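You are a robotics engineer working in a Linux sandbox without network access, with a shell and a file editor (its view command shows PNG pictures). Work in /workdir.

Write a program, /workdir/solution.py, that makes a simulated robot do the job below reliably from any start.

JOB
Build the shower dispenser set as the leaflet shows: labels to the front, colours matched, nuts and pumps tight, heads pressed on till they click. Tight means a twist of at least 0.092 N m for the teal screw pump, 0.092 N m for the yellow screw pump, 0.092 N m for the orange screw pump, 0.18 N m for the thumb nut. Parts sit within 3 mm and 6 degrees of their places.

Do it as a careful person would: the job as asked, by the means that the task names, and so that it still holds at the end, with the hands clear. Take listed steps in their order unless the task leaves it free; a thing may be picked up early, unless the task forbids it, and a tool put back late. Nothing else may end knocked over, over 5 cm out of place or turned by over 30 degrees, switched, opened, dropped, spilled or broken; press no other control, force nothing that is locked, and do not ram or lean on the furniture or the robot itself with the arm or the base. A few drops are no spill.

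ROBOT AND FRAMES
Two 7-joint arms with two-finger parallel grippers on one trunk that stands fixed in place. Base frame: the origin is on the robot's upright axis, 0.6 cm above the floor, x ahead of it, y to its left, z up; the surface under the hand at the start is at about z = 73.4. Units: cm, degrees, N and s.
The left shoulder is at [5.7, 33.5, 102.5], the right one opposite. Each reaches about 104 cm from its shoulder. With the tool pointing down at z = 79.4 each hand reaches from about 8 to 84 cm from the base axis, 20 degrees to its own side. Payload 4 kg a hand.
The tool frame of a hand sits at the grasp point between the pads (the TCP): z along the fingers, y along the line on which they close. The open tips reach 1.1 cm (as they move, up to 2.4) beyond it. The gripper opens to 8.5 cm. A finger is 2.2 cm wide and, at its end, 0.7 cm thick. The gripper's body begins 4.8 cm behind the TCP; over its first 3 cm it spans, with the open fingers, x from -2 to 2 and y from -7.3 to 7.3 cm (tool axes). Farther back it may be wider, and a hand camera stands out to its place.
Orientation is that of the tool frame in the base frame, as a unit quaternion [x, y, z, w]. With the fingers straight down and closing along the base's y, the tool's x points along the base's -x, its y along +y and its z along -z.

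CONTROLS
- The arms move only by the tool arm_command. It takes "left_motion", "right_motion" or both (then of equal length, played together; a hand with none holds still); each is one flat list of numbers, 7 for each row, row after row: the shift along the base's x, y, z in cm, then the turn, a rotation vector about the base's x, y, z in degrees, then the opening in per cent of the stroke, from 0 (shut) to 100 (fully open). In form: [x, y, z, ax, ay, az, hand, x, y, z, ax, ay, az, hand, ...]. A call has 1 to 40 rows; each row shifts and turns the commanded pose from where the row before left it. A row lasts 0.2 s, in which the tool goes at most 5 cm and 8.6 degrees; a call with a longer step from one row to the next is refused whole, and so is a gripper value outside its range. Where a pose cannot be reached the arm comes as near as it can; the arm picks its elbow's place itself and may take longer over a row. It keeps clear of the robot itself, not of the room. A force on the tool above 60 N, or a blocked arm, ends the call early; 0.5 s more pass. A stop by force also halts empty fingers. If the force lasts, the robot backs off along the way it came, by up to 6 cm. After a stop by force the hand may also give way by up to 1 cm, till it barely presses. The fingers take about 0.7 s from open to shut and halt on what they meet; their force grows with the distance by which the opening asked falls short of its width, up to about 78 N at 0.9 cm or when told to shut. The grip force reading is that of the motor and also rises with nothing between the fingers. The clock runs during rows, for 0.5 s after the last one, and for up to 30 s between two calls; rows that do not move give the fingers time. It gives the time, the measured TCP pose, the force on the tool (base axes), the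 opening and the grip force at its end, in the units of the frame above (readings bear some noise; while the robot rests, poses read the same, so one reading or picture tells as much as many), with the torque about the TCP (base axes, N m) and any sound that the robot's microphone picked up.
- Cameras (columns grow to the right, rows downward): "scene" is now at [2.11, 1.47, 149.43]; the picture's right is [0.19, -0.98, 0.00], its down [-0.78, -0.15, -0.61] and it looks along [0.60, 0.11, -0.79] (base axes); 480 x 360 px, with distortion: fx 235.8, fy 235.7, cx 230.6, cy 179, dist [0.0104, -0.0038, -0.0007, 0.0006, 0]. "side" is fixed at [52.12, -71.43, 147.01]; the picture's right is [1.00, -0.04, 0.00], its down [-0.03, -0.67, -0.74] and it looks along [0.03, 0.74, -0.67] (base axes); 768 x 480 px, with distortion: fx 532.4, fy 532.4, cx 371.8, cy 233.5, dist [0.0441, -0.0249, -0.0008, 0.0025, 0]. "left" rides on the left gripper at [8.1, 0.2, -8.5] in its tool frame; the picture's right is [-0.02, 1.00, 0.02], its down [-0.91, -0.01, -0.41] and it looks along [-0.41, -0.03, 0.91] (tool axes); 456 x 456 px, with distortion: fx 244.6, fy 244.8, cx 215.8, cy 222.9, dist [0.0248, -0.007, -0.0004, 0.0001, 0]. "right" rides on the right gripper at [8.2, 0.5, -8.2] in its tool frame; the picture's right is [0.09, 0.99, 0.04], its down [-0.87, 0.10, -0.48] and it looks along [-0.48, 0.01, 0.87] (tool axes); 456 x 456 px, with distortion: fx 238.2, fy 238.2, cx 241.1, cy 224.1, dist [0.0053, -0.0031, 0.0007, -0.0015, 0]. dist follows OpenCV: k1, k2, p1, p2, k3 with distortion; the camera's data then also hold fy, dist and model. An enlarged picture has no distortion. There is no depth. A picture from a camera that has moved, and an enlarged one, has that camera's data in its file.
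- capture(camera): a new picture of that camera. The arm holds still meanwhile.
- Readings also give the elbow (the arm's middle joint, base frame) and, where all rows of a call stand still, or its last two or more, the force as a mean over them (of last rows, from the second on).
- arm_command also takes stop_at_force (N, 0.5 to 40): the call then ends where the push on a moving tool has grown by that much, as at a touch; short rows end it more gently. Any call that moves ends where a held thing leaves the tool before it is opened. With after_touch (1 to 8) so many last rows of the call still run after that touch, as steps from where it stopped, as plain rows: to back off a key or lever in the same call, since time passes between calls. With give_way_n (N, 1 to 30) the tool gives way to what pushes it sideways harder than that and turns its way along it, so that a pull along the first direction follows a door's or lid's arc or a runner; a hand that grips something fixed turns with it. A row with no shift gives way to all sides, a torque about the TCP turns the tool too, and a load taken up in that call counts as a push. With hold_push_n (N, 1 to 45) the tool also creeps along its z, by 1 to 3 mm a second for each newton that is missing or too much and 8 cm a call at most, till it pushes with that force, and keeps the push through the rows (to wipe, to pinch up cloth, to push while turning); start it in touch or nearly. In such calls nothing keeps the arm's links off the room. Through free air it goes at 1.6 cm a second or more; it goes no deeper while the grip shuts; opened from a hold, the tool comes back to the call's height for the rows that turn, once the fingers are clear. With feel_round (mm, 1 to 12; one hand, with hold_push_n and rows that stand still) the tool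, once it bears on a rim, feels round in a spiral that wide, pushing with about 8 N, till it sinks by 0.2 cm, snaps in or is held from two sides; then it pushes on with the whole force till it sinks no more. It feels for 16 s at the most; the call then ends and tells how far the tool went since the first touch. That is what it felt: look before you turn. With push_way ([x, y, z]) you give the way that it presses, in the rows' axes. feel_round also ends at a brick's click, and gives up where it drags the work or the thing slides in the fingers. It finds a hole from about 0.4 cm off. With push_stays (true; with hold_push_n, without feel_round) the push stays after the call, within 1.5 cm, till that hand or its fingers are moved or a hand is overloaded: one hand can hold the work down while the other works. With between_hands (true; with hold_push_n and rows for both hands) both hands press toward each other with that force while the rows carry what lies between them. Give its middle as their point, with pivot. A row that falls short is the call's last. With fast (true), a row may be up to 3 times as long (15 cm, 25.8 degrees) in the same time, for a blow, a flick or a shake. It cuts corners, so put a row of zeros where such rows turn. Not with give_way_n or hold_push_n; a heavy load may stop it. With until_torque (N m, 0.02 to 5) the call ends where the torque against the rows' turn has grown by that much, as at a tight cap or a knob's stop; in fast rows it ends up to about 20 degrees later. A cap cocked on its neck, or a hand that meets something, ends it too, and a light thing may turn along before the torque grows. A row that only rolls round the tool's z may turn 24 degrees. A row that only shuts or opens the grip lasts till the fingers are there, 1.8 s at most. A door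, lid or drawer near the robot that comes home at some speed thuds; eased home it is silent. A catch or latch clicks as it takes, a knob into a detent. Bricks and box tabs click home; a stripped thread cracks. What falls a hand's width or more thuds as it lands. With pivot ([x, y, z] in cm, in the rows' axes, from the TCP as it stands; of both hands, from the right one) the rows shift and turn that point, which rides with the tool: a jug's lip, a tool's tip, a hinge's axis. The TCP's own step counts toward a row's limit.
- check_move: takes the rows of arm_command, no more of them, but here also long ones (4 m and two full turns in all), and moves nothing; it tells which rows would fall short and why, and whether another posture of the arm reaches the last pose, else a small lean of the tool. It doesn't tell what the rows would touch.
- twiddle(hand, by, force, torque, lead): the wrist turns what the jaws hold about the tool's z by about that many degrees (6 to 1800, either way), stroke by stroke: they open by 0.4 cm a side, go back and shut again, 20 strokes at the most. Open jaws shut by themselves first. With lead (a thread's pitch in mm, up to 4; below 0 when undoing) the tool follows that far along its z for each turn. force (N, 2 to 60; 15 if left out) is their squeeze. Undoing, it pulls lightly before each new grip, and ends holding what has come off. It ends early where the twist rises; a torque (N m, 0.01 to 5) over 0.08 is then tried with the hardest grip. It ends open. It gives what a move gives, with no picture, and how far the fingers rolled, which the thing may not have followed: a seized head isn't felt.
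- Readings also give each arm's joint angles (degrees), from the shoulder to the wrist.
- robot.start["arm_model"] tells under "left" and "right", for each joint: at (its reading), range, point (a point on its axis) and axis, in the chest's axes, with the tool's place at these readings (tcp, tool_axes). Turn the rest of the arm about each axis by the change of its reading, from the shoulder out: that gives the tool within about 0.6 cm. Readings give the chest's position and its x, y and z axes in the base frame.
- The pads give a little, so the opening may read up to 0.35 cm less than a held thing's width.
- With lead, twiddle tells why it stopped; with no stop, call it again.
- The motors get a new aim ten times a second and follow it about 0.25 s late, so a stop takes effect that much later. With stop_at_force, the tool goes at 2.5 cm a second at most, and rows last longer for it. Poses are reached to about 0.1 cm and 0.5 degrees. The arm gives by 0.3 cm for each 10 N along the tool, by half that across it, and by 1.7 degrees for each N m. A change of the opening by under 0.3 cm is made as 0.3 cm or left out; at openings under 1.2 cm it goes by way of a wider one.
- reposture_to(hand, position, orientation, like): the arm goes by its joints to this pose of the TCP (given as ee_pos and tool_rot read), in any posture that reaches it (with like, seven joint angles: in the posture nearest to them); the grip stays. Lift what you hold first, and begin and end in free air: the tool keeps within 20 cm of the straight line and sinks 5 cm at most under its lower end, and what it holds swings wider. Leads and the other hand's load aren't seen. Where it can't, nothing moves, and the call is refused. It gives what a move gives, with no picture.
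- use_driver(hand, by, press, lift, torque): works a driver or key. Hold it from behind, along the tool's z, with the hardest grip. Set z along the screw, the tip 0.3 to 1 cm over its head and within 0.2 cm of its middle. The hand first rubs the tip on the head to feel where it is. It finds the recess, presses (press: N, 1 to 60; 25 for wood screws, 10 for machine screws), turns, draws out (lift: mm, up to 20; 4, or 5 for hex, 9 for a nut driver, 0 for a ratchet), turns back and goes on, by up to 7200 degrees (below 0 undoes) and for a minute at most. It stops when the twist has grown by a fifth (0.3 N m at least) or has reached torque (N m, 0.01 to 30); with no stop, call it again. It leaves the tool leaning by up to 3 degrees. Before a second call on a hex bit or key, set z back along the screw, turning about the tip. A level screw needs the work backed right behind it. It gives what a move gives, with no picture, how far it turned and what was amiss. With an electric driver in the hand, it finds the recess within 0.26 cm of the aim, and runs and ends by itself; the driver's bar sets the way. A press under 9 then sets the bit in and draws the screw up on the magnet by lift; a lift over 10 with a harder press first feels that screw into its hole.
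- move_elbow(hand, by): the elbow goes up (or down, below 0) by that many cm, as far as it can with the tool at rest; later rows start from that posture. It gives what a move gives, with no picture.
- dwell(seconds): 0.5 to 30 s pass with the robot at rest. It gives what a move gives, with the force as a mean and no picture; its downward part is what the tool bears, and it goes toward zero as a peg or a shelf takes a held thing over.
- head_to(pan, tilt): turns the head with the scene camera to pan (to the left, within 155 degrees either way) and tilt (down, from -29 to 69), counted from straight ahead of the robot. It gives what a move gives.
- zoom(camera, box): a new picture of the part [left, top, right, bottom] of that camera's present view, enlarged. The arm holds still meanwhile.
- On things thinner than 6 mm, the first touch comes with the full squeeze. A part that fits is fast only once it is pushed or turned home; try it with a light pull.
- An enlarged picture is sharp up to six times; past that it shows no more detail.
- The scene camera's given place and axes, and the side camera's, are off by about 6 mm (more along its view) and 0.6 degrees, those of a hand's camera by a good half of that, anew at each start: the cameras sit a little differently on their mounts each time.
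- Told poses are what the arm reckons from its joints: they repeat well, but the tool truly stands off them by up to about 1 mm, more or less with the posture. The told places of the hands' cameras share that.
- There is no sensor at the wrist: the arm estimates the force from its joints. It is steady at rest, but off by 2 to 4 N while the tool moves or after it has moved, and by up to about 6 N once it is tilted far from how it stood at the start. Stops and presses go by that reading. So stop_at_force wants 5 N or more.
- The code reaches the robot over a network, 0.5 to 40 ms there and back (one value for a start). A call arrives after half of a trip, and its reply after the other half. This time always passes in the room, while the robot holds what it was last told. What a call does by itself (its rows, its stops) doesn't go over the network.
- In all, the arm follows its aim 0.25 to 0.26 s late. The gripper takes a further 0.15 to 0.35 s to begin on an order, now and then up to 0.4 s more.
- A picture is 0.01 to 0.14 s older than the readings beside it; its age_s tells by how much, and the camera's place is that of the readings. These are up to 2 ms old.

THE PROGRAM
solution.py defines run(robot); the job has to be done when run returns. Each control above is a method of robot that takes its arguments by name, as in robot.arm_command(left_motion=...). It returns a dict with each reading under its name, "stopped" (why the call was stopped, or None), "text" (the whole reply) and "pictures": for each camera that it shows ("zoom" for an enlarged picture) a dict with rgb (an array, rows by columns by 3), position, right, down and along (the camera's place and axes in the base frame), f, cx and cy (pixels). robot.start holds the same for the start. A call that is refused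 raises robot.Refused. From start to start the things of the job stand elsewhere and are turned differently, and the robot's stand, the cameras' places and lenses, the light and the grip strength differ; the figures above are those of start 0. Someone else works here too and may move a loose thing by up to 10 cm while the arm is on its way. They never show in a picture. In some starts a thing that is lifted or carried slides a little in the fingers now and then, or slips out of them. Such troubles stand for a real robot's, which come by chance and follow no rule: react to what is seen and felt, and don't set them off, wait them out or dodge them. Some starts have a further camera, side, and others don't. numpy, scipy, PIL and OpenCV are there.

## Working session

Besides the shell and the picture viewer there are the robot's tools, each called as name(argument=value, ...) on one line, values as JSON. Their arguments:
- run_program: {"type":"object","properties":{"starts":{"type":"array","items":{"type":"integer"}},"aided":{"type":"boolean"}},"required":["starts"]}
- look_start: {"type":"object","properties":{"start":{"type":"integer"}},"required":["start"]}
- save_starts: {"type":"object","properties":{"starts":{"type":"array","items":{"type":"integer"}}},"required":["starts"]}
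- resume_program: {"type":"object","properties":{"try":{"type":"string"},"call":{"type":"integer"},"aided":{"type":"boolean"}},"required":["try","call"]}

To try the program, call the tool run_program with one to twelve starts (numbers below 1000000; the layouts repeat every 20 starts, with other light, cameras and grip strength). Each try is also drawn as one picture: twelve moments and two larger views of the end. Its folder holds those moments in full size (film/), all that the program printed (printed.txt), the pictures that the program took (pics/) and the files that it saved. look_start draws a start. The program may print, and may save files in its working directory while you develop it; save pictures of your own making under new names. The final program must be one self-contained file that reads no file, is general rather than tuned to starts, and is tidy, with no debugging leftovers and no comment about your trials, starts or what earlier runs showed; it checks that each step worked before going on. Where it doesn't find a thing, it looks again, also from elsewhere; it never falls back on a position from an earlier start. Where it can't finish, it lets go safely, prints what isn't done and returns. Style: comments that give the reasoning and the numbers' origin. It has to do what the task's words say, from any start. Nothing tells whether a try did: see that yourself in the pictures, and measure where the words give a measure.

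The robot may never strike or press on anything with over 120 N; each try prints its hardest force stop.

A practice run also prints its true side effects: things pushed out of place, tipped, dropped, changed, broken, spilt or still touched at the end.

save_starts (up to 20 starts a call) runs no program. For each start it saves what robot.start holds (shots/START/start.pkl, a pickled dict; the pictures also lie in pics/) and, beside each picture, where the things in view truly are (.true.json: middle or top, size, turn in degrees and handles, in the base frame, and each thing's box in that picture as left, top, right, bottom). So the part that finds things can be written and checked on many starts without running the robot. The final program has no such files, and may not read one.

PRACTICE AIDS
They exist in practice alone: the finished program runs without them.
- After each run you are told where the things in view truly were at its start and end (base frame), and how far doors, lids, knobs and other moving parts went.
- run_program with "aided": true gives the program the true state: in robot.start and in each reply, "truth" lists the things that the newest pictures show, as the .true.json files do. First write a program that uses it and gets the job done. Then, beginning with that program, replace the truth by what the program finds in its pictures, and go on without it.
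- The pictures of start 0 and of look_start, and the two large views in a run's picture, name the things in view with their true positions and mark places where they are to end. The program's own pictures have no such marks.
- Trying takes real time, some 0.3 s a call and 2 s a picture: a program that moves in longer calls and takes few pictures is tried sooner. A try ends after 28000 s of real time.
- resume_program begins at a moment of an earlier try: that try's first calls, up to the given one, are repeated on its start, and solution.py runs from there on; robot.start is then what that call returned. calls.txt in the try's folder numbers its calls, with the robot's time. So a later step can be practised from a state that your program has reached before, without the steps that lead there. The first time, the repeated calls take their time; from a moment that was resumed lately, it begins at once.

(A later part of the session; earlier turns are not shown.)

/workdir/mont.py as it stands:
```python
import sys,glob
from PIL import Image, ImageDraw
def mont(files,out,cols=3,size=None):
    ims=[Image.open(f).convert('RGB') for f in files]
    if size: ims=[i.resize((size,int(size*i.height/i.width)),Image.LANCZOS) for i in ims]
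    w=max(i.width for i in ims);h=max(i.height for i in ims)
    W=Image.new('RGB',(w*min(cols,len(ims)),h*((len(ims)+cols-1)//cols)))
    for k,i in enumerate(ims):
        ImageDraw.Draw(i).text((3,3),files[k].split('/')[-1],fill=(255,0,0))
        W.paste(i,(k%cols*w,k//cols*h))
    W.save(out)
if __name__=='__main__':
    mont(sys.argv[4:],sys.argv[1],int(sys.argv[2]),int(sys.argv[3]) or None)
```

```bash
cd /workdir && python -c "
from PIL import Image; import glob
for f in sorted(glob.glob('runs/017_start8/pics/*.png'))[:24]: print(f, Image.open(f).size)
print(Image.open('runs/017_start8/fit005.jpg').size)
"; cat dev/common.py; cut -c1-220 runs/017_start2/log.txt | head -120; df -h /workdir | tail -1; du -sh runs
```

```text
runs/017_start8/pics/000_left.png (456, 456)
runs/017_start8/pics/000_right.png (456, 456)
runs/017_start8/pics/000_scene.png (480, 360)
runs/017_start8/pics/000_side.png (768, 480)
runs/017_start8/pics/002_zoom.png (456, 456)
runs/017_start8/pics/003_zoom.png (456, 456)
runs/017_start8/pics/005_zoom.png (456, 456)
runs/017_start8/pics/006_zoom.png (456, 456)
runs/017_start8/pics/011_zoom.png (480, 358)
runs/017_start8/pics/012_zoom.png (480, 358)
runs/017_start8/pics/013_zoom.png (480, 358)
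runs/017_start8/pics/014_zoom.png (480, 358)
runs/017_start8/pics/015_zoom.png (480, 358)
runs/017_start8/pics/016_zoom.png (480, 358)
runs/017_start8/pics/019_zoom.png (456, 456)
runs/017_start8/pics/020_zoom.png (456, 456)
runs/017_start8/pics/022_zoom.png (456, 456)
runs/017_start8/pics/023_zoom.png (456, 456)
runs/017_start8/pics/026_zoom.png (456, 456)
runs/017_start8/pics/027_zoom.png (456, 456)
runs/017_start8/pics/030_zoom.png (456, 456)
runs/017_start8/pics/032_zoom.png (456, 456)
runs/017_start8/pics/042_zoom.png (456, 456)
runs/017_start8/pics/043_zoom.png (456, 456)
(1399, 705)

import pickle, time
def dumpv(v):
    return dict(rgb=v.rgb,f=v.f,cx=v.centre[0],cy=v.centre[1],p=v.pose.p,R=v.pose.R,tp=None if v.tool is None else v.tool.p,tR=None if v.tool is None else v.tool.R,w=v.width)
def loadv(d):
    return View(d,Pose(d['p'],d['R']),None if d['tp'] is None else Pose(d['tp'],d['tR']),d['w'])
def cube(c,r):
    return np.array(c)+np.array(list(itertools.product((-1,1),repeat=3)))*r
   fit001 calibrate q=0.87 d [ 0.02 -0.28 -0.38  0.23 -0.05  0.01] at [ 0.02 -0.28 -0.38] yaw 0.0 size 1.000 0.2s
   fit002 calibrate q=0.91 d [ 0.31 -0.18  0.23  0.29 -0.    0.09] at [ 0.31 -0.18  0.23] yaw 0.1 size 1.000 0.2s
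   fit003 measure_stand q=0.47 d [-0.63  0.08  0.31  0.    0.    0.35] at [54.86  2.4  74.31] yaw 81.8 size 0.998 0.9s
   fit004 measure_stand q=0.47 d [-0. -0. -0.  0.  0.  0.] at [54.86  2.4  74.31] yaw 81.8 size 0.998 0.3s
survey fit005 ('teal', 'yellow', 'orange') missing [] doubtful ['orange pump', 'yellow flask', 'teal pump', 'yellow pump', 'carton', 'orange flask']
== saved ready call 24 t 34.8
plan drip dish left cost 0.0 w 0.3 lean 0  to [57.73  1.98 75.29] yaw 82 tilt 0
   fit006 look q=0.78 d [-0.14 -0.02  0.    0.    0.   -0.06] at [38.74 -3.25 74.28] yaw 75.6 size 0.998 0.2s
   fit007 look q=0.82 d [ 0.04 -0.    0.    0.    0.   -0.04] at [38.78 -3.25 74.28] yaw 75.6 size 0.998 0.1s
   fit008 see_load q=0.75 d [ 0.    0.01 -0.02 -0.29  0.09 -0.26] at [-0.01  1.98  2.93] yaw 179.8 size 0.998 0.1s
   fit009 <genexpr> q=0.75 d [-0.   -0.   -0.01 -0.07 -0.07  0.01] at [-0.01  1.98  2.92] yaw 179.8 size 0.998 0.1s
   fit010 <genexpr> q=0.75 d [-0.   -0.   -0.01 -0.07 -0.07  0.02] at [-0.01  1.98  2.92] yaw 179.8 size 0.998 0.2s
   fit011 see_stand q=0.72 d [-0.07 -0.1   0.    0.    0.    0.  ] at [54.79  2.3  74.31] yaw 81.8 size 0.998 0.1s
   fit012 see_stand q=0.73 d [-0.06 -0.11  0.    0.    0.   -0.13] at [54.81  2.29 74.31] yaw 81.7 size 0.998 0.1s
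   lower True [ 0.08 -0.03 -0.02  0.19  0.36  0.01] [0.4 0.1 1.9]
   fit013 check q=0.62 d [-0.   -0.01  0.    0.    0.   -0.06] at [54.79  2.28 74.31] yaw 81.7 size 0.998 0.3s
   fit014 check q=0.66 d [-0.03 -0.02 -0.13  0.03  1.39  0.01] at [57.63  1.85 75.16] yaw 81.7 size 0.998 0.3s
check drip dish True [-0.02  0.03 -0.13] yaw 0 tilt 1
== saved drip_dish call 51 t 83.7
plan bamboo grid left cost 0.5 w 3.4 lean 0  to [57.66  1.87 75.67] yaw 82 tilt 0
   fit015 look q=0.69 d [-0.03 -0.02  0.    0.    0.   -0.18] at [43.56 24.95 74.29] yaw 108.0 size 0.998 0.2s
   fit016 look q=0.66 d [ 0.12 -0.    0.    0.    0.   -0.04] at [43.68 24.94 74.29] yaw 107.9 size 0.998 0.1s
   fit017 see_load q=0.71 d [ 0.05 -0.02 -0.04 -0.03  0.88  0.12] at [ 0.04 -0.01  3.08] yaw 179.9 size 0.998 0.1s
   fit018 <genexpr> q=0.71 d [ 0.1   0.02 -0.1  -0.18 -0.89 -0.14] at [0.14 0.01 2.97] yaw 179.8 size 0.998 0.1s
   fit019 <genexpr> q=0.72 d [-0.02  0.02 -0.1  -0.13 -0.87 -0.14] at [0.02 0.01 2.97] yaw 179.8 size 0.998 0.2s
   fit020 see_stand q=0.70 d [0.04 0.03 0.   0.   0.   0.  ] at [54.83  2.31 74.31] yaw 81.7 size 0.998 0.1s
   fit021 see_stand q=0.72 d [0.03 0.03 0.   0.   0.   0.1 ] at [54.82  2.32 74.31] yaw 81.8 size 0.998 0.1s
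   lower True [0.01 0.06 0.43 0.02 0.14 0.32] [-1.   1.1  0.5]
   fit022 check q=0.61 d [-0.03 -0.01  0.    0.    0.    0.06] at [54.79  2.3  74.31] yaw 81.8 size 0.998 0.3s
   fit023 check q=0.91 d [-0.07  0.01 -0.03 -0.12  0.05  0.01] at [57.59  1.9  75.64] yaw 81.8 size 0.998 0.3s
check bamboo grid True [-0.    0.07 -0.03] yaw 0 tilt 0
== saved bamboo_grid call 78 t 115.0
   fit024 look q=0.76 d [ 0.03 -0.02  0.    0.    0.    1.48] at [72.84 27.2  74.31] yaw 56.4 size 0.998 0.2s
   votes [-0.   -0.   -0.43  0.56] [-0.0, -0.0, 0.43, 0.56]
plan teal flask left cost 1.6 w 4.4 lean 0  to [51.13 -3.41 75.29] yaw 82 tilt 0
   fit025 look q=0.72 d [-0.09 -0.17  0.    0.    0.   -0.12] at [72.76 27.03 74.31] yaw -33.7 size 0.998 0.2s
   fit026 look q=0.70 d [0.   0.02 0.   0.   0.   0.63] at [72.76 27.05 74.31] yaw -33.1 size 0.998 0.1s
   fit027 see_load q=0.64 d [-0.29 -0.17 -0.01  0.82 -1.4   1.46] at [-0.23 -0.14  8.18] yaw -178.3 size 0.998 0.1s
   fit028 <genexpr> q=0.59 d [-0.01 -0.02  0.38  0.06  0.01  0.28] at [-0.25 -0.15  8.56] yaw -178.0 size 0.998 0.1s
   fit029 <genexpr> q=0.59 d [ 0.2   0.12  0.65 -0.77  1.44 -1.58] at [-0.03 -0.01  8.83] yaw -179.9 size 0.998 0.1s
   fit030 see_stand q=0.64 d [-0.02  0.01  0.    0.    0.    0.  ] at [54.77  2.32 74.31] yaw 81.8 size 0.998 0.1s
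   fit031 see_stand q=0.67 d [-0.19  0.07  0.    0.    0.    0.87] at [54.61  2.37 74.31] yaw 82.7 size 0.998 0.2s
   #100 t=153 arm_command {'stop_at_force': 6} l [51.14, -3.36, 86.45] F [-0.4, 0.1, 0.4] M [0.07, -0.08, 0.08] w 4.44 43.1 stopped in row 6 (left hand): force
   #101 t=158 arm_command {'stop_at_force': 9} l [51.19, -3.27, 84.21] F [-1.2, 2.5, 3.5] M [0.0, -0.08, 0.05] w 4.44 43.1 stopped in row 22 (left hand): force
   #106 t=164 arm_command {'stop_at_force': 9} l [51.22, -3.47, 84.21] F [0.2, 2.9, 1.7] M [0.07, -0.18, 0.06] w 4.44 43.4 stopped in row 10 (left hand): force
   #111 t=169 arm_command {'stop_at_force': 9} l [50.91, -3.48, 84.2] F [1.2, 1.2, 2.2] M [-0.06, 0.17, 0.02] w 4.44 43.5 stopped in row 8 (left hand): force
   #116 t=174 arm_command {'stop_at_force': 9} l [50.96, -3.43, 84.17] F [-1.5, -0.6, 1.1] M [-0.11, -0.02, -0.03] w 4.44 43.3 stopped in row 9 (left hand): force
   #120 t=179 arm_command {'stop_at_force': 9} l [51.1, -3.57, 84.22] F [-2.9, -0.6, 1.1] M [0.12, 0.12, -0.06] w 4.44 43.1 stopped in row 8 (left hand): force
   #125 t=184 arm_command {'stop_at_force': 9} l [51.09, -3.54, 84.2] F [-2.0, 2.4, 2.0] M [0.11, -0.23, -0.05] w 4.44 42.6 stopped in row 8 (left hand): force
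   #130 t=189 arm_command {'stop_at_force': 9} l [51.09, -3.47, 84.19] F [-0.3, 0.8, 0.4] M [-0.29, 0.01, 0.1] w 4.44 43.3 stopped in row 8 (left hand): force
   lower False [ 0.01 -0.02  0.72 -0.19 -0.25  0.12] [-0.3  0.8  0.4]
   fit032 see_load q=0.59 d [ 0.    0.   -0.03  0.02 -1.43 -0.16] at [-0.23 -0.13  8.15] yaw -178.5 size 0.998 0.1s
   fit033 <genexpr> q=0.68 d [-0.05  0.01  0.66 -0.04 -0.3  -0.61] at [-0.28 -0.13  8.81] yaw -179.1 size 0.998 0.1s
   fit034 <genexpr> q=0.65 d [ 0.17  0.13  0.78 -0.72  1.4  -1.93] at [-0.06 -0.01  8.93] yaw 179.6 size 0.998 0.1s
   fit035 see_stand q=0.57 d [-0.05 -0.29  0.    0.    0.    0.  ] at [54.72  2.02 74.31] yaw 81.8 size 0.998 0.1s
   fit036 see_stand q=0.61 d [-0.25 -0.21  0.    0.    0.    1.13] at [54.52  2.1  74.31] yaw 82.9 size 0.998 0.2s
   lower True [ 0.05  0.08  0.12  0.55 -0.52  0.06] [-0.8  2.3  5.2]
   fit037 check q=0.62 d [-0.25  0.06  0.    0.    0.    1.16] at [54.47  2.08 74.31] yaw 82.9 size 0.998 0.4s
   fit038 check q=0.61 d [-0.01 -0.    0.01  0.11  0.4   0.27] at [50.92 -3.71 75.3 ] yaw 83.2 size 0.998 0.3s
   votes [-0.   -0.   -0.   -0.23] [-0.0, -0.0, -0.0, 0.23]
   votes [ 0.41 -0.   -0.    0.  ] [0.41, -0.0, -0.0, 0.0]
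check teal flask True [-0.01  0.01  0.01] yaw 0 tilt 0
== saved teal_flask call 148 t 210.5
inspect fit039 yellow flask [71.37 43.04 74.13] yaw 90 tilt 0
   fit040 look q=0.70 d [ 0.27  0.22  0.    0.   -0.   -2.51] at [71.65 43.25 74.13] yaw 87.3 size 0.998 0.2s
   votes [-0.   -0.   -0.49  0.46] [-0.0, -0.0, 0.54, 0.46]
plan yellow flask left cost 0.2 w 4.4 lean 0  to [51.69  2.43 75.29] yaw 83 tilt 0
   fit041 look q=0.63 d [-0.21 -0.28  0.    0.    0.    0.66] at [71.44 42.98 74.13] yaw -2.0 size 0.998 0.2s
   fit042 look q=0.54 d [-0.01  0.01  0.    0.   -0.   -0.45] at [71.42 42.98 74.13] yaw -2.5 size 0.998 0.1s
   fit043 see_load q=0.69 d [ 0.08  0.08 -0.02 -0.29  0.05  1.15] at [ 0.08 -0.02  8.26] yaw 1.0 size 0.998 0.1s
   fit044 <genexpr> q=0.76 d [-0.11  0.05  0.08 -0.18 -1.1  -1.47] at [-0.04  0.03  8.34] yaw -0.5 size 0.998 0.1s
   fit045 <genexpr> q=0.76 d [-0.11  0.05  0.08 -0.18 -1.09 -1.48] at [-0.04  0.03  8.34] yaw -0.5 size 0.998 0.1s
   fit046 see_stand q=0.65 d [ 0.06 -0.03  0.    0.    0.    0.  ] at [54.53  2.05 74.31] yaw 82.9 size 0.998 0.1s
   fit047 see_stand q=0.70 d [ 0.03 -0.03  0.    0.    0.   -0.18] at [54.51  2.05 74.31] yaw 82.8 size 0.998 0.2s
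   lower True [-0.07  0.    0.07  0.3   0.02  0.05] [-0.6  0.5  4.9]
   fit048 check q=0.59 d [-0.02  0.04  0.    0.    0.   -0.19] at [54.51  2.09 74.31] yaw 82.7 size 0.998 0.3s
   fit049 check q=0.58 d [-0.02  0.   -0.03  0.22  0.05 -0.12] at [51.71  2.45 75.25] yaw 82.6 size 0.998 0.2s
   votes [-0.   -0.04 -0.   -0.  ] [-0.0, 0.26, -0.0, -0.0]
   votes [ 0.43 -0.   -0.   -0.  ] [0.43, -0.0, -0.0, -0.0]
check yellow flask True [ 0.    0.02 -0.03] yaw -0 tilt 0
== saved yellow_flask call 184 t 273.7
inspect fit050 orange flask [41.01 42.73 74.31] yaw -6 tilt 0
   fit051 look q=0.70 d [-0.06  0.05  0.    0.    0.   -6.65] at [40.95 42.78 74.31] yaw -12.7 size 0.998 0.2s
   votes [-0.45 -0.   -0.    0.35] [0.45, -0.0, -0.0, 0.35]
plan orange flask left cost 0.0 w 4.4 lean 0  to [52.51  8.57 75.29] yaw 83 tilt 0
   fit052 look q=0.69 d [ 0.08 -0.1   0.    0.    0.    0.8 ] at [41.03 42.68 74.31] yaw -101.9 size 0.998 0.2s
   fit053 look q=0.66 d [-0.   -0.01  0.    0.    0.   -0.13] at [41.03 42.67 74.31] yaw -102.0 size 0.998 0.1s
   fit054 see_load q=0.70 d [-0.2  -0.09 -0.01  0.47 -1.56  1.14] at [-0.24 -0.11  8.21] yaw -179.2 size 0.998 0.1s
   fit055 <genexpr> q=0.61 d [ 0.17  0.11  0.43 -0.67  1.28 -1.67] at [-0.07 -0.    8.65] yaw 179.2 size 0.998 0.0s
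   fit056 <genexpr> q=0.68 d [ 0.2   0.11  0.66 -0.67  1.59 -1.42] at [-0.05 -0.    8.87] yaw 179.4 size 0.998 0.1s
   fit057 see_stand q=0.54 d [-0.11  0.13  0.    0.    0.    0.  ] at [54.4   2.22 74.31] yaw 82.7 size 0.998 0.1s
   fit058 see_stand q=0.52 d [-0.11  0.13  0.    0.    0.   -0.09] at [54.4   2.22 74.31] yaw 82.7 size 0.998 0.1s
   #210 t=330 arm_command {'stop_at_force': 6} l [52.42, 8.71, 84.2] F [0.9, 0.4, 0.4] M [-0.12, -0.36, 0.12] w 4.44 43.5 stopped in row 23 (left hand): force
   #211 t=331 arm_command {'stop_at_force': 9} l [52.41, 8.72, 84.2] F [1.2, -1.4, 0.6] M [0.16, -0.42, 0.15] w 4.44 43.6 stopped in row 6 (left hand): force
   #216 t=336 arm_command {'stop_at_force': 9} l [52.44, 8.66, 84.22] F [-3.1, 1.6, 2.8] M [-0.08, 0.13, 0.2] w 4.44 43.6 stopped in row 7 (left hand): force
   #221 t=342 arm_command {'stop_at_force': 9} l [52.36, 8.6, 84.21] F [1.0, 1.0, -0.4] M [-0.07, -0.27, 0.12] w 4.44 43.4 stopped in row 8 (left hand): force
   #224 t=346 arm_command {'stop_at_force': 9} l [52.25, 8.75, 84.17] F [1.9, 0.2, 0.8] M [-0.22, -0.21, 0.22] w 4.44 43.7 stopped in row 8 (left hand): force
   #229 t=350 arm_command {'stop_at_force': 9} l [52.42, 8.63, 84.2] F [-2.4, 3.1, 2.0] M [0.03, 0.19, 0.21] w 4.44 43.4 stopped in row 6 (left hand): force
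   #234 t=356 arm_command {'stop_at_force': 9} l [52.39, 8.6, 84.2] F [-1.2, -0.1, 0.1] M [0.09, -0.12, 0.14] w 4.44 43.4 stopped in row 8 (left hand): force
   #239 t=360 arm_command {'stop_at_force': 9} l [52.4, 8.71, 84.22] F [-1.8, -2.8, 2.9] M [0.04, 0.15, 0.14] w 4.44 43.5 stopped in row 7 (left hand): force
   lower False [ 0.02  0.02  0.72 -0.01 -0.01 -0.01] [-1.8 -2.8  2.9]
   fit059 see_load q=0.67 d [-0.04 -0.03  0.    0.18 -0.32  0.54] at [-0.29 -0.14  8.22] yaw -178.6 size 0.998 0.1s
   fit060 <genexpr> q=0.68 d [ 0.22  0.14  0.65 -0.81  1.73 -1.92] at [-0.06 -0.01  8.86] yaw 179.5 size 0.998 0.1s
   fit061 <genexpr> q=0.69 d [ 0.22  0.13  0.65 -0.81  1.74 -1.9 ] at [-0.06 -0.01  8.87] yaw 179.5 size 0.998 0.1s
   fit062 see_stand q=0.45 d [-0.18 -0.13  0.    0.    0.    0.  ] at [54.23  2.09 74.31] yaw 82.7 size 0.998 0.1s
   fit063 see_stand q=0.56 d [-0.2  -0.11  0.    0.    0.    0.68] at [54.2   2.11 74.31] yaw 83.4 size 0.998 0.1s
   #246 t=370 arm_command {'stop_at_force': 6} l [52.3, 8.64, 84.19] F [2.6, 1.4, 1.4] M [0.07, -0.13, 0.06] w 4.44 44.0 stopped in row 23 (left hand): force
   #247 t=372 arm_command {'stop_at_force': 9} l [52.29, 8.68, 84.2] F [1.6, 0.8, 1.1] M [0.31, -0.16, 0.03] w 4.44 43.7 stopped in row 6 (left hand): force
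   #252 t=377 arm_command {'stop_at_force': 9} l [52.26, 8.62, 84.22] F [-0.7, 0.1, 1.5] M [0.09, 0.06, 0.17] w 4.44 43.6 stopped in row 7 (left hand): force
   #257 t=382 arm_command {'stop_at_force': 9} l [52.14, 8.57, 84.19] F [-0.1, 1.3, 1.8] M [0.04, -0.01, 0.19] w 4.44 43.5 stopped in row 8 (left hand): force
   #259 t=385 arm_command {'stop_at_force': 9} l [52.19, 8.6, 84.21] F [-0.7, -0.1, 0.7] M [0.04, -0.24, 0.15] w 4.44 43.5 stopped in row 8 (left hand): force
   #264 t=390 arm_command {'stop_at_force': 9} l [52.23, 8.51, 84.18] F [-1.6, 1.2, -0.3] M [0.05, -0.13, 0.14] w 4.44 43.7 stopped in row 8 (left hand): force
   #269 t=395 arm_command {'stop_at_force': 9} l [52.14, 8.52, 84.18] F [-0.8, 1.0, 0.0] M [0.01, -0.04, 0.15] w 4.44 43.2 stopped in row 7 (left hand): force
   #273 t=400 arm_command {'stop_at_force': 9} l [52.26, 8.67, 84.2] F [-0.3, -1.0, 2.7] M [0.11, 0.07, 0.12] w 4.44 43.3 stopped in row 7 (left hand): force
   lower False [ 0.06  0.11  0.69 -0.35 -0.03 -0.14] [-0.3 -1.   2.7]
SETBACK   File "solution.py", line 1984, in _install     try: _inst(self,part,place)          ~~~~~^^^^^^^^^^^^^^^^^   File "solution.py", line 1836, in install     self.insert(arm, part, seat)     ~~~~~~~~~~~^^^^^^^^^^^
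== saved sb1 call 274 t 401.4
orange flask: it does not go in
   fit064 see_load q=0.74 d [-0.07  0.07 -0.   -0.38 -0.59 -0.81] at [-0.36 -0.07  8.21] yaw -179.4 size 0.998 0.1s
   fit065 <genexpr> q=0.67 d [-0.    0.02  0.33 -0.1   0.05 -0.89] at [-0.36 -0.05  8.54] yaw 179.7 size 0.998 0.1s
/dev/vda        252G  2.4G   79G   3% /
912M	runs
```

```bash
cd /workdir && python mont.py pics/m.png 3 620 runs/017_start1/fit00{6,7,9}.jpg runs/017_start1/fit01{1,8}.jpg runs/017_start1/fit026.jpg
```

```text
(no output)
```

View /workdir/pics/m.png

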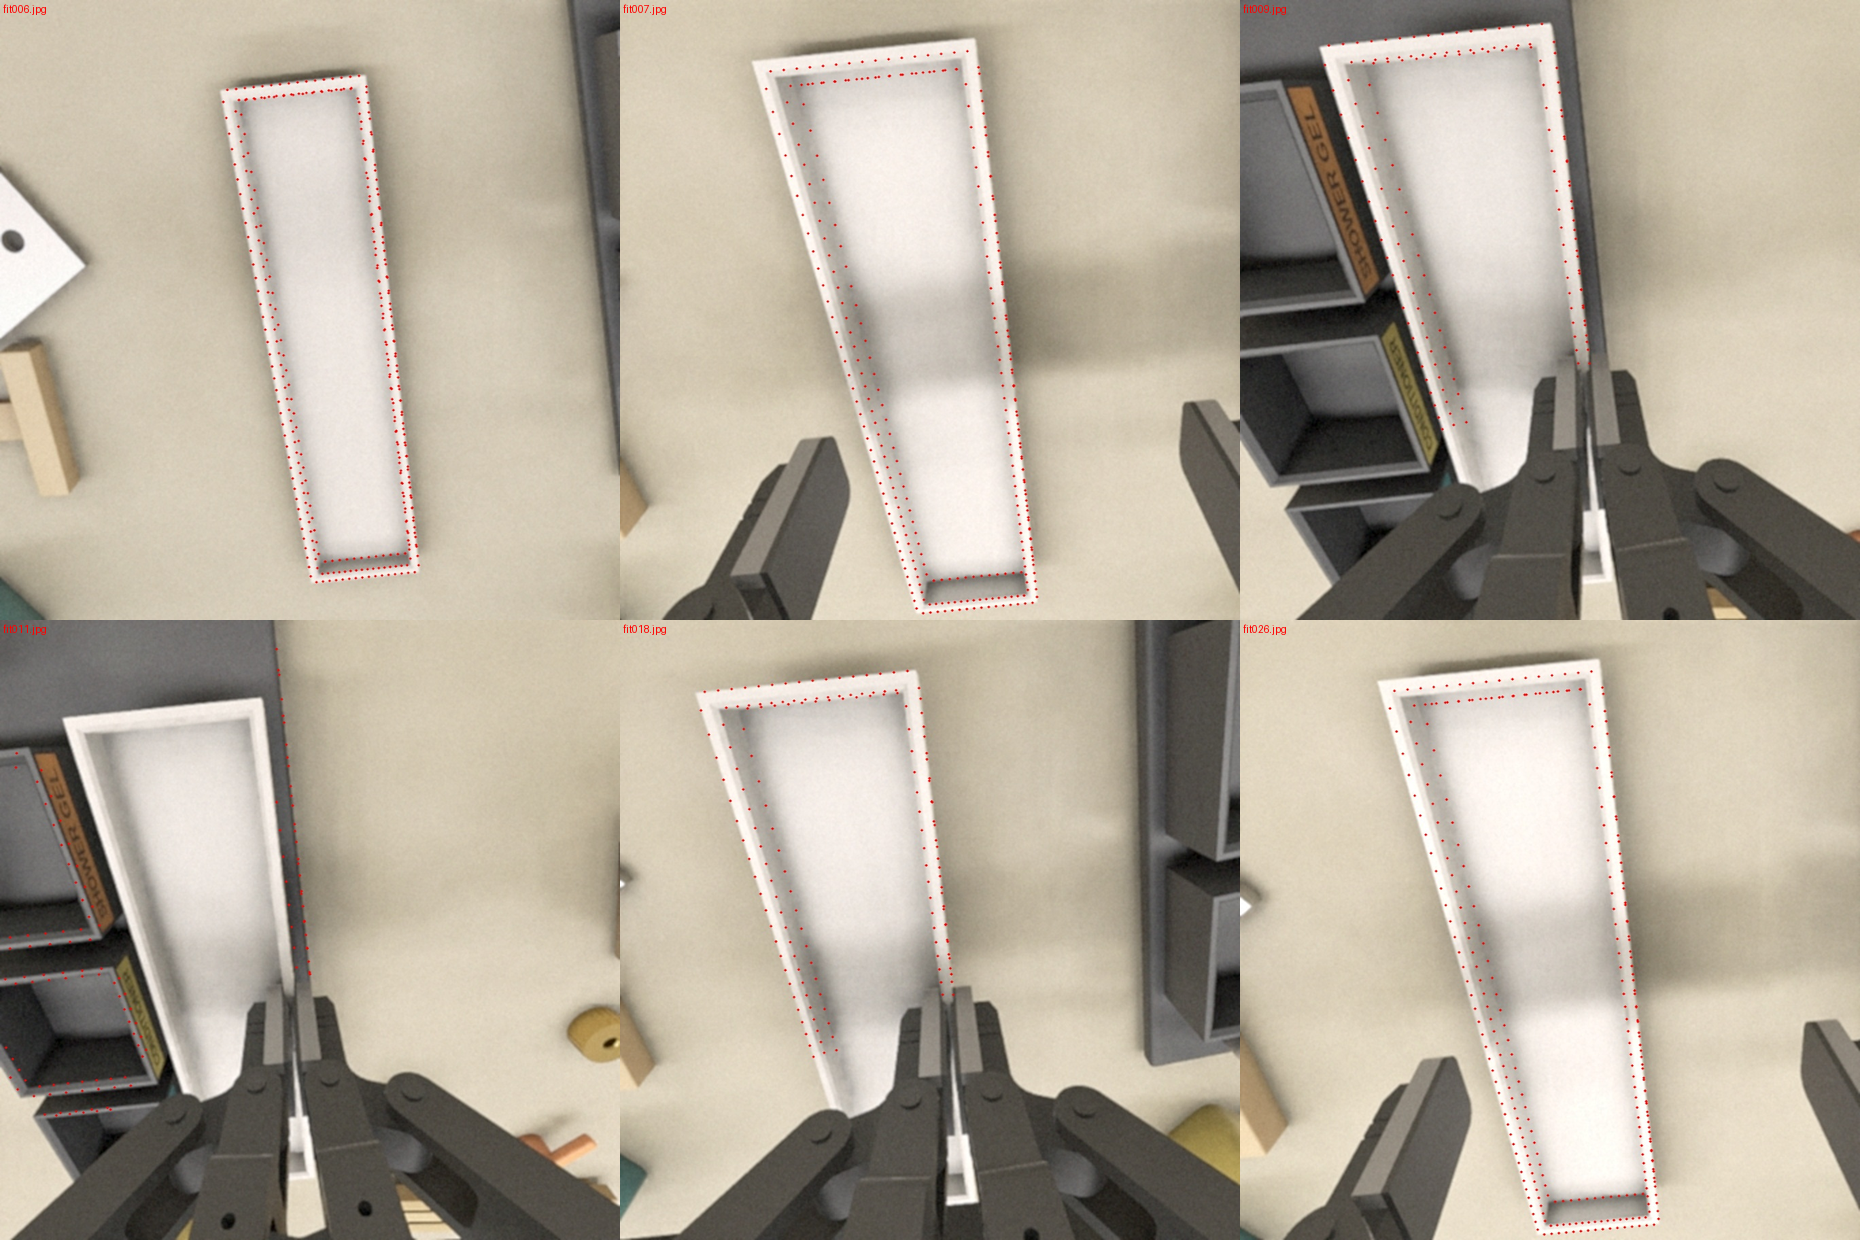

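```bash
cd /workdir && cat src/d_shapes.py
```

```text
# ---------------------------------------------------------------- the things

def pads_shape(width):
    """The edges of both finger pads that the hand's own camera sees, in the tool frame."""
    shape, tip = Shape(), tip_reach(width)
    heel, bend = tip - 3.75, tip - 0.5
    for side in (-1, 1):
        face, seam, back = (side * (width / 2 + depth) for depth in (0, 0.16, 0.665))
        for x, y in ((1.095, seam), (1.095, back), (-1.11, face)):
            shape.line((x, y, heel), (x, y, bend), 20)
        shape.line((-0.6, face, tip), (0.6, face, tip), 10)
        shape.line((0.595, face, bend), (0.595, back, bend), 10, 1, 0.5, (1, 0, 1))
        shape.line((1.095, seam, heel), (1.095, back, heel), 10)
        shape.line((-1.11, face, heel), (-1.11, seam, heel), 3)
    return shape


@functools.cache
def hand_balls(width):
    """Balls (rows of centre and radius) that cover the fingers, their links, the wrist and the camera."""
    tip, half = tip_reach(width), width / 2
    rods = [((0, 0, -11), (0, 0, -14), 4.2), ((0, 0, -17), (0, 0, -31), 5.0),
            ((8.3, 0, -10), (7, 0, -13), 3.0), ((6, -2.5, -18), (6, 2.5, -18), 3.0)]
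    for side in (-1, 1):
        rods.append(((0, side * (half + 0.55), tip - 1.4), (0, side * (half + 0.85), tip - 3.6), 0.62))
        for x in (-0.75, 0, 0.75):
            rods.append(((x, side * (half + 0.33), tip - 0.4), (x, side * (half + 0.33), tip - 3.6), 0.35))
        for x in (-0.8, 0.8):
            knuckle = (x, side * (half + 2.3), tip - 5.2)
            rods += [((x, side * (half + 1), tip - 4.8), knuckle, 0.9), (knuckle, (x, side * 5.8, -8), 0.9)]
    return np.array([[*centre, radius] for a, b, radius in rods
                     for centre in np.linspace(a, b, int(norm(np.subtract(a, b)) / radius / 1.3) + 2)])


def hand_shape(width):
    """What the gripper hides from a camera, in the tool frame."""
    shape, tip = Shape(), tip_reach(width)
    shape.box(2.0, 7.3, -8.0, tip - 5.5)
    shape.box(3.7, 4.2, -31.0, -7.5)
    for side in (-1, 1):
        shape.box(1.1, 0.34, tip - 3.8, tip, (0, side * (width / 2 + 0.33)))
        shape.box(0.8, 0.75, tip - 3.8, tip - 0.5, (0, side * (width / 2 + 0.75)))
        shape.box(1.9, 1.7, tip - 6.0, tip - 3.8, (0, side * (width / 2 + 1.7)))
    return shape


# The parts' measures (cm) were taken from close pictures of a set whose stand is 25.14 cm long.
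# Sets differ by one common factor, which is fitted on the stand. Each frame has its origin in
# the middle of the part's foot, and the front toward -y.
PLATE = 0.98                # top of the stand's plate: floor of the pockets and of the dish's frame
DISH_Y, ROW_Y = -2.906, 2.81
PITCH, POST_X = 6.19, 11.026
DISH_FLOOR = 0.38
BAR_SEAT, BAR_THICK, STUD_TOP = 9.96, 0.5, 11.5
NECK_TOP = 10.81
RACK_TOP = 9.87
STEM_TOP, TUBE = 3.29, 8.5
PUMP_SEAT, HEAD_SEAT = 10.53, 12.92


def walls(shape, half_x, half_y, thick, top, at=(0, 0)):
    """Four walls round a hollow with these inner half sides."""
    for side in (-1, 1):
        shape.box(half_x + thick, thick / 2, 0, top, (at[0], at[1] + side * (half_y + thick / 2)))
        shape.box(thick / 2, half_y + thick, 0, top, (at[0] + side * (half_x + thick / 2), at[1]))


def lattice(xs, ys, zs):
    return np.array(list(itertools.product(xs, ys, zs)), float)


def stand_shape():
    shape = Shape(lattice((-11.7, -10, 10, 11.7), (-5, -3, -1, 1, 5), [PLATE]))
    shape.frame(12.57, 5.894, PLATE, (40, 24), rounding=0.19)
    shape.frame(12.57, 5.894, 0, (20, 12), rounding=0.19, facing=-1, weight=0.5)
    shape.box(12.47, 5.8, 0.05, PLATE - 0.04)
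    shape.frame(8.8, 2.205, 1.17, (20, 8), (0, DISH_Y), 0.4)
    shape.frame(9.08, 2.485, 1.35, (20, 8), (0, DISH_Y), 0.4)
    walls(shape, 8.8, 2.205, 0.28, 1.17, (0, DISH_Y))
    for x in (-PITCH, 0, PITCH):
        shape.frame(2.576, 2.576, 3.49, (8, 8), (x, ROW_Y), 0.6)
        shape.frame(2.278, 2.278, 3.336, (8, 8), (x, ROW_Y), 0.4)
        walls(shape, 2.278, 2.278, 0.298, 3.336, (x, ROW_Y))
    for x in (-POST_X, POST_X):
        shape.drum(0.573, PLATE, BAR_SEAT, 20, (x, ROW_Y))
        shape.ring(0.573, BAR_SEAT, 16, (x, ROW_Y))
        shape.drum(0.293, BAR_SEAT, STUD_TOP - 0.1, 6, (x, ROW_Y))
        shape.ring(0.19, STUD_TOP, 8, (x, ROW_Y))
    return shape


def dish_shape():
    shape = Shape(lattice(np.linspace(-8, 8, 9), (-1.4, 0, 1.4), [0.9]))
    shape.frame(8.703, 2.131, 1.37, (40, 16))
    shape.frame(8.41, 1.835, 1.27, (40, 16), weight=0.7)
    shape.frame(8.675, 2.1, 0.03, (30, 12), weight=0.5)
    shape.frame(8.41, 1.835, DISH_FLOOR, (30, 12), weight=0.4)
    walls(shape, 8.41, 1.835, 0.28, 1.27)
    shape.box(8.41, 1.835, 0, DISH_FLOOR)
    return shape


def grid_shape():
    shape = Shape(lattice(np.linspace(-7.8, 7.8, 9), (-1.248, 0, 1.248), [1.3]))
    for y in (-1.248, 0, 1.248):
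        shape.frame(8.29, 0.47, 1.33, (30, 6), (0, y))
        shape.frame(8.29, 0.47, 0.42, (20, 4), (0, y), 0.4)
        shape.box(8.29, 0.47, 0.42, 1.33, (0, y))
    for x in (-6.73, 6.73):
        shape.frame(0.56, 1.77, 0.02, (4, 8), (x, 0), 0.5)
        shape.box(0.56, 1.77, 0, 0.42, (x, 0))
    return shape


def bar_shape():
    shape = Shape(lattice((-11.8, -9.5, -8.3, -3.1, 3.1, 8.3, 9.5, 11.8), (-1.3, 0, 1.3), [BAR_THICK]))
    shape.frame(12.266, 1.92, BAR_THICK, (50, 14))
    shape.frame(12.266, 1.92, 0, (40, 10), weight=0.5)
    shape.box(12.266, 1.92, 0, BAR_THICK)
    for x in (-PITCH, 0, PITCH):
        shape.ring(1.252, BAR_THICK, 30, (x, 0))
    for x in (-POST_X, POST_X):
        shape.ring(0.358, BAR_THICK, 16, (x, 0))
    return shape


def flask_shape():
    shape = Shape(np.vstack([lattice((-1.3, 0, 1.3), (-1.3, 0, 1.3), [8.8]), lattice((-1.3, 1.3), (-1.3, 1.3), [1])]))
    half, rounding, shoulder = 2.2, 0.66, 8.98
    flat = half - rounding
    shape.frame(half, half, shoulder, (12, 12), rounding=rounding)
    shape.frame(half, half, 0, (8, 8), rounding=rounding, facing=-1, weight=0.4)
    for x, y in itertools.product((-flat, flat), repeat=2):
        shape.line((x, y, rounding), (x, y, shoulder - rounding), 20, 1, rounding, (x, y, 0))
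    shape.box(half, flat, rounding, shoulder - rounding)
    shape.box(flat, half, rounding, shoulder - rounding)
    shape.box(flat, flat, 0, shoulder)
    shape.drum(1.165, shoulder, NECK_TOP, 8)
    shape.ring(1.128, NECK_TOP, 24)
    shape.ring(0.912, NECK_TOP, 24)
    return shape


def nut_shape():
    shape = Shape(lattice((-0.55, 0.55), (-0.55, 0.55), (0.3, 1.1)))
    shape.drum(1.18, 0, 1.16, 6)
    for z, weight in ((1.16, 1.0), (0, 0.5)):
        shape.ring(1.2, z, 48, weight=weight)
        shape.ring(0.396, z, 24, weight=weight)
    return shape


def pump_shape():
    shape = Shape(lattice((-0.8, 0.8), (-0.8, 0.8), (0.4, 1.3)))
    shape.drum(1.43, 0, 1.54, 8)
    shape.drum(1.252, 1.54, 1.74, 0)
    shape.ring(1.43, 0, 48, weight=0.6)
    shape.ring(1.43, 1.54, 48)
    shape.ring(1.252, 1.74, 48, weight=0.4)
    shape.drum(0.39, 1.74, STEM_TOP - 0.1, 10)
    shape.ring(0.39, 1.74, 16)
    shape.ring(0.39, STEM_TOP - 0.1, 16, weight=0.6)
    shape.drum(0.22, -TUBE, 0, 12, weight=0.4)
    return shape


def head_shape():
    shape = Shape(np.vstack([lattice((-0.55, 0.55), (-0.55, 0.55), (0.4, 1.6)), lattice([0], (-1.7, -2.3, -2.9), [1.4])]))
    shape.drum(1.053, 0, 1.70, 8)
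    shape.drum(0.917, 1.70, 1.83, 0)
    shape.ring(1.053, 0, 40, weight=0.5)
    shape.ring(1.053, 1.70, 40, weight=0.5)
    shape.ring(0.917, 1.83, 40)
    for x, z in itertools.product((-1, 1), repeat=2):
        shape.line((0.238 * x, -1.2, 1.37 + 0.153 * z), (0.238 * x, -3.15, 1.37 + 0.153 * z), 14, 1, 0.12, (x, 0, z))
    for z in (-1, 1):
        shape.line((-0.238, -3.15, 1.37 + 0.153 * z), (0.238, -3.15, 1.37 + 0.153 * z), 5, 1, 0.12, (0, -1, z))
    shape.box(0.33, 1.11, 1.125, 1.615, (0, -2.11))
    return shape


def rack_shape():
    shape = Shape(lattice((-8.5, -3.1, 3.1, 8.5), (-1.5, 0, 1.5), [RACK_TOP]))
    for half_y, foot, top in ((3.33, 0, 0.97), (2.1, 9.16, RACK_TOP)):
        shape.frame(9.19, half_y, top, (30, 10))
        shape.frame(9.19, half_y, foot, (20, 6), weight=0.5)
        shape.box(9.19, half_y, foot, top)
    for x in (-1, 1):
        shape.box(0.49, 2.1, 0, RACK_TOP, (8.7 * x, 0))
        for y in (-2.1, 2.1):
            shape.line((9.19 * x, y, 1), (9.19 * x, y, 9.2), 12)
            shape.line((8.21 * x, y, 1), (8.21 * x, y, 9.2), 12)
    return shape


def leaflet_shape():
    """The board lies in the x-y plane, its lower edge along x."""
    shape = Shape(np.vstack([lattice((-17, -2, 18), (2, 5, 8), [0]), lattice((-13.5, -4.5, 4.5), [23.5], [0])]))
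    shape.frame(19.72, 14.1, 0, (40, 30), (0, 14.1))
    shape.frame(6.8, 3.15, 0, (24, 12), (9.5, 4.3))        # the dark view from above
    shape.box(19.72, 14.1, -4, 0, (0, 14.1))
    return shape


def carton_shape():
    """The carton of refill pouches: purple, but for a label over the lower part of its front."""
    shape = Shape(lattice((-5, -2.5, 0, 2.5, 5), (-3, 0, 2.5), [14.5]))
    for z, weight in ((0, 0.5), (15.6, 1.0)):
        shape.frame(6.63, 3.75, z, (14, 10), weight=weight)
    for x, y in itertools.product((-6.63, 6.63), (-3.75, 3.75)):
        shape.line((x, y, 0), (x, y, 15.6), 14)
    shape.line((-6.63, -3.75, 12.5), (6.63, -3.75, 12.5), 14)
    shape.box(6.63, 3.75, 0, 15.6)
    return shape
```

```bash
cd /workdir && python mont.py pics/m.png 3 620 runs/017_start2/fit0{27,29,44,54,56,57}.jpg; tail -32 runs/017_start2/log.txt | cut -c1-200; cat dev/ba.py | head -60; cat dev/aid.py
```

```text
   fit063 see_stand q=0.56 d [-0.2  -0.11  0.    0.    0.    0.68] at [54.2   2.11 74.31] yaw 83.4 size 0.998 0.1s
   #246 t=370 arm_command {'stop_at_force': 6} l [52.3, 8.64, 84.19] F [2.6, 1.4, 1.4] M [0.07, -0.13, 0.06] w 4.44 44.0 stopped in row 23 (left hand): force
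   #247 t=372 arm_command {'stop_at_force': 9} l [52.29, 8.68, 84.2] F [1.6, 0.8, 1.1] M [0.31, -0.16, 0.03] w 4.44 43.7 stopped in row 6 (left hand): force
   #252 t=377 arm_command {'stop_at_force': 9} l [52.26, 8.62, 84.22] F [-0.7, 0.1, 1.5] M [0.09, 0.06, 0.17] w 4.44 43.6 stopped in row 7 (left hand): force
   #257 t=382 arm_command {'stop_at_force': 9} l [52.14, 8.57, 84.19] F [-0.1, 1.3, 1.8] M [0.04, -0.01, 0.19] w 4.44 43.5 stopped in row 8 (left hand): force
   #259 t=385 arm_command {'stop_at_force': 9} l [52.19, 8.6, 84.21] F [-0.7, -0.1, 0.7] M [0.04, -0.24, 0.15] w 4.44 43.5 stopped in row 8 (left hand): force
   #264 t=390 arm_command {'stop_at_force': 9} l [52.23, 8.51, 84.18] F [-1.6, 1.2, -0.3] M [0.05, -0.13, 0.14] w 4.44 43.7 stopped in row 8 (left hand): force
   #269 t=395 arm_command {'stop_at_force': 9} l [52.14, 8.52, 84.18] F [-0.8, 1.0, 0.0] M [0.01, -0.04, 0.15] w 4.44 43.2 stopped in row 7 (left hand): force
   #273 t=400 arm_command {'stop_at_force': 9} l [52.26, 8.67, 84.2] F [-0.3, -1.0, 2.7] M [0.11, 0.07, 0.12] w 4.44 43.3 stopped in row 7 (left hand): force
   lower False [ 0.06  0.11  0.69 -0.35 -0.03 -0.14] [-0.3 -1.   2.7]
SETBACK   File "solution.py", line 1984, in _install     try: _inst(self,part,place)          ~~~~~^^^^^^^^^^^^^^^^^   File "solution.py", line 1836, in install     self.insert(arm, part, seat)     ~~
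== saved sb1 call 274 t 401.4
orange flask: it does not go in
   fit064 see_load q=0.74 d [-0.07  0.07 -0.   -0.38 -0.59 -0.81] at [-0.36 -0.07  8.21] yaw -179.4 size 0.998 0.1s
   fit065 <genexpr> q=0.67 d [-0.    0.02  0.33 -0.1   0.05 -0.89] at [-0.36 -0.05  8.54] yaw 179.7 size 0.998 0.1s
   fit066 <genexpr> q=0.77 d [-0.03 -0.02  0.53  0.07 -0.05  0.62] at [-0.39 -0.09  8.75] yaw -178.8 size 0.998 0.1s
   #280 t=414 arm_command {'stop_at_force': 8} l [40.99, 42.66, 83.24] F [0.7, 0.0, 1.9] M [-0.01, 0.16, 0.15] w 4.44 43.5 stopped in row 15 (left hand): force
orange flask: the stand or the leaflet is not in sight
orange flask: the stand or the leaflet is not in sight
orange flask: the stand or the leaflet is not in sight
orange flask: the stand or the leaflet is not in sight
orange flask: the stand or the leaflet is not in sight
orange flask: the stand or the leaflet is not in sight
Traceback (most recent call last):
  File "solution.py", line 1997, in finish
    job.persist(job.things[name],place)
    ~~~~~~~~~~~^^^^^^^^^^^^^^^^^^^^^^^^
  File "solution.py", line 1881, in persist
    raise Setback(f"the {part.name} could not be fitted")
<run_path>.Setback: the orange flask could not be fitted

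FAILED Setback('the orange flask could not be fitted') ['orange flask: it does not go in']
import sys; sys.path.insert(0,'/workdir'); sys.path.insert(0,'/workdir/dev')
from dims import *
def draw(v,pix,w,im=None,col=(255,0,0),k=2,g=0.7):
    if im is None: im=cv2.resize(gam(v.rgb,g),None,fx=k,fy=k,interpolation=cv2.INTER_CUBIC)
    for p in pix[w>0]: cv2.circle(im,tuple(np.round(((p+.5)*k-.5)*16).astype(int)),24,col,-1,cv2.LINE_AA,4)
    return im
class BA:
    def __init__(s,name,views,pose,cam=None,dims=None):
        s.fn,d=MODELS[name]; s.d=D(dims or d); s.keys=list(s.d); s.views=views; s.E=[Edges(v.rgb) for v in views]
        s.pose0=pose; s.x=np.r_[np.zeros(6),np.zeros(6) if cam is None else cam,[s.d[k] for k in s.keys]]; s.x0=s.x.copy()
        g=[tuple(np.round(v.pose.p,0)) for v in views]; u=sorted(set(g)); s.grp=[u.index(k) for k in g]
        s.x=np.r_[s.x,np.zeros(3*len(u))]; s.x0=s.x.copy(); s.ng=len(u)
    def tr(s,x):
        n=len(s.keys)
        sh=s.fn(D(zip(s.keys,x[12:12+n]))); b=Body(sh,s.pose0.moved(x[:3]).turned(x[3:6])); C=Pose(x[6:9],turn(x[9:12]))
        out=[]
        for v,g in zip(s.views,s.grp):
            w=View(dict(rgb=v.rgb,f=v.f,cx=v.centre[0],cy=v.centre[1]),(v.pose@C).moved(x[12+n+3*g:15+n+3*g]))
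            out.append(b.trace(w))
        return out
    def step(s,reach_cm,sp_pose,sp_cam,sp_dim,sp_arm=0.0,fixed=()):
        sp=np.r_[sp_pose,sp_cam,[0 if k in fixed else sp_dim for k in s.keys],[sp_arm]*3*s.ng]; I=np.nonzero(sp)[0]
        T=s.tr(s.x); Ts=[]
        for i in I:
            x=s.x.copy();x[i]+=1e-4;Ts.append(s.tr(x))
        J=[];r=[];W=[]
        for k,(pl,pix,n,w) in enumerate(T):
            m=w>0
            if not m.any(): continue
            sc=s.views[k].f/np.median(norm(pl[m]-s.views[k].pose.p))
            reach=max(1.5,reach_cm*sc)
            off,cl=s.E[k].nearest(pix[m],n[m],reach)
            J.append(np.array([((t[k][1]-pix)*n).sum(1)[m]/1e-4 for t in Ts]).T/reach); r.append(off/reach); W.append(w[m]*cl)
        J=np.vstack(J);r=np.concatenate(r);W=np.concatenate(W); dx=np.zeros(len(I))
        for it in range(8):
            e=r-J@dx; w=W/(1+(e/0.3)**2)**2*4
            dx=np.linalg.solve(J.T@(J*w[:,None])+np.diag(1/sp[I]**2),J.T@(w*r)-(s.x-s.x0)[I]/sp[I]**2)
        s.x[I]+=dx; s.sup=(w.sum()/4/len(w))
    def show(s,idx=None,cols=3,size=640):
        T=s.tr(s.x); idx=idx or range(len(T))
        return [draw(s.views[k],T[k][1],T[k][3]) for k in idx]
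    def rep(s):
        n=len(s.keys)
        print('sup %.2f'%s.sup,'pose',s.x[:6],'cam',s.x[6:12]); print('   ',', '.join('%s=%.3f'%(k,v) for k,v in zip(s.keys,s.x[12:]))); 
        if np.any(s.x[12+n:]): print('    arm',s.x[12+n:])
def tpose(t):
    p=upright([*t['centre'][:2],t['foot_top_z'][0]],t['yaw'])
    if 'head' in t['name']: p=p@Pose([0,(t['size'][1]-t['size'][0])/2,0])
    if 'screw' in t['name']: p=p.raised(t['size'][2]*(1-3.1/11.8))
    return p

import sys
NAMES={'drip dish':'drip dish','bamboo drip grid':'bamboo grid','lock bar':'lock bar','shampoo refill flask':'teal flask','conditioner refill flask':'yellow flask','shower gel refill flask':'orange flask'}
for c in COLOURS: NAMES[c+' screw pump']=c+' pump'; NAMES[c+' pump head']=c+' head'
def tpose(t):
    p=upright([*t['centre'][:2],t['foot_top_z'][0]],t['yaw'])
    if 'head' in t['name']: p=p@Pose([0,(t['size'][1]-t['size'][0])/2,0])
    if 'screw' in t['name']: p=p.raised(t['size'][2]*(1-3.29/11.8))
    return p
```

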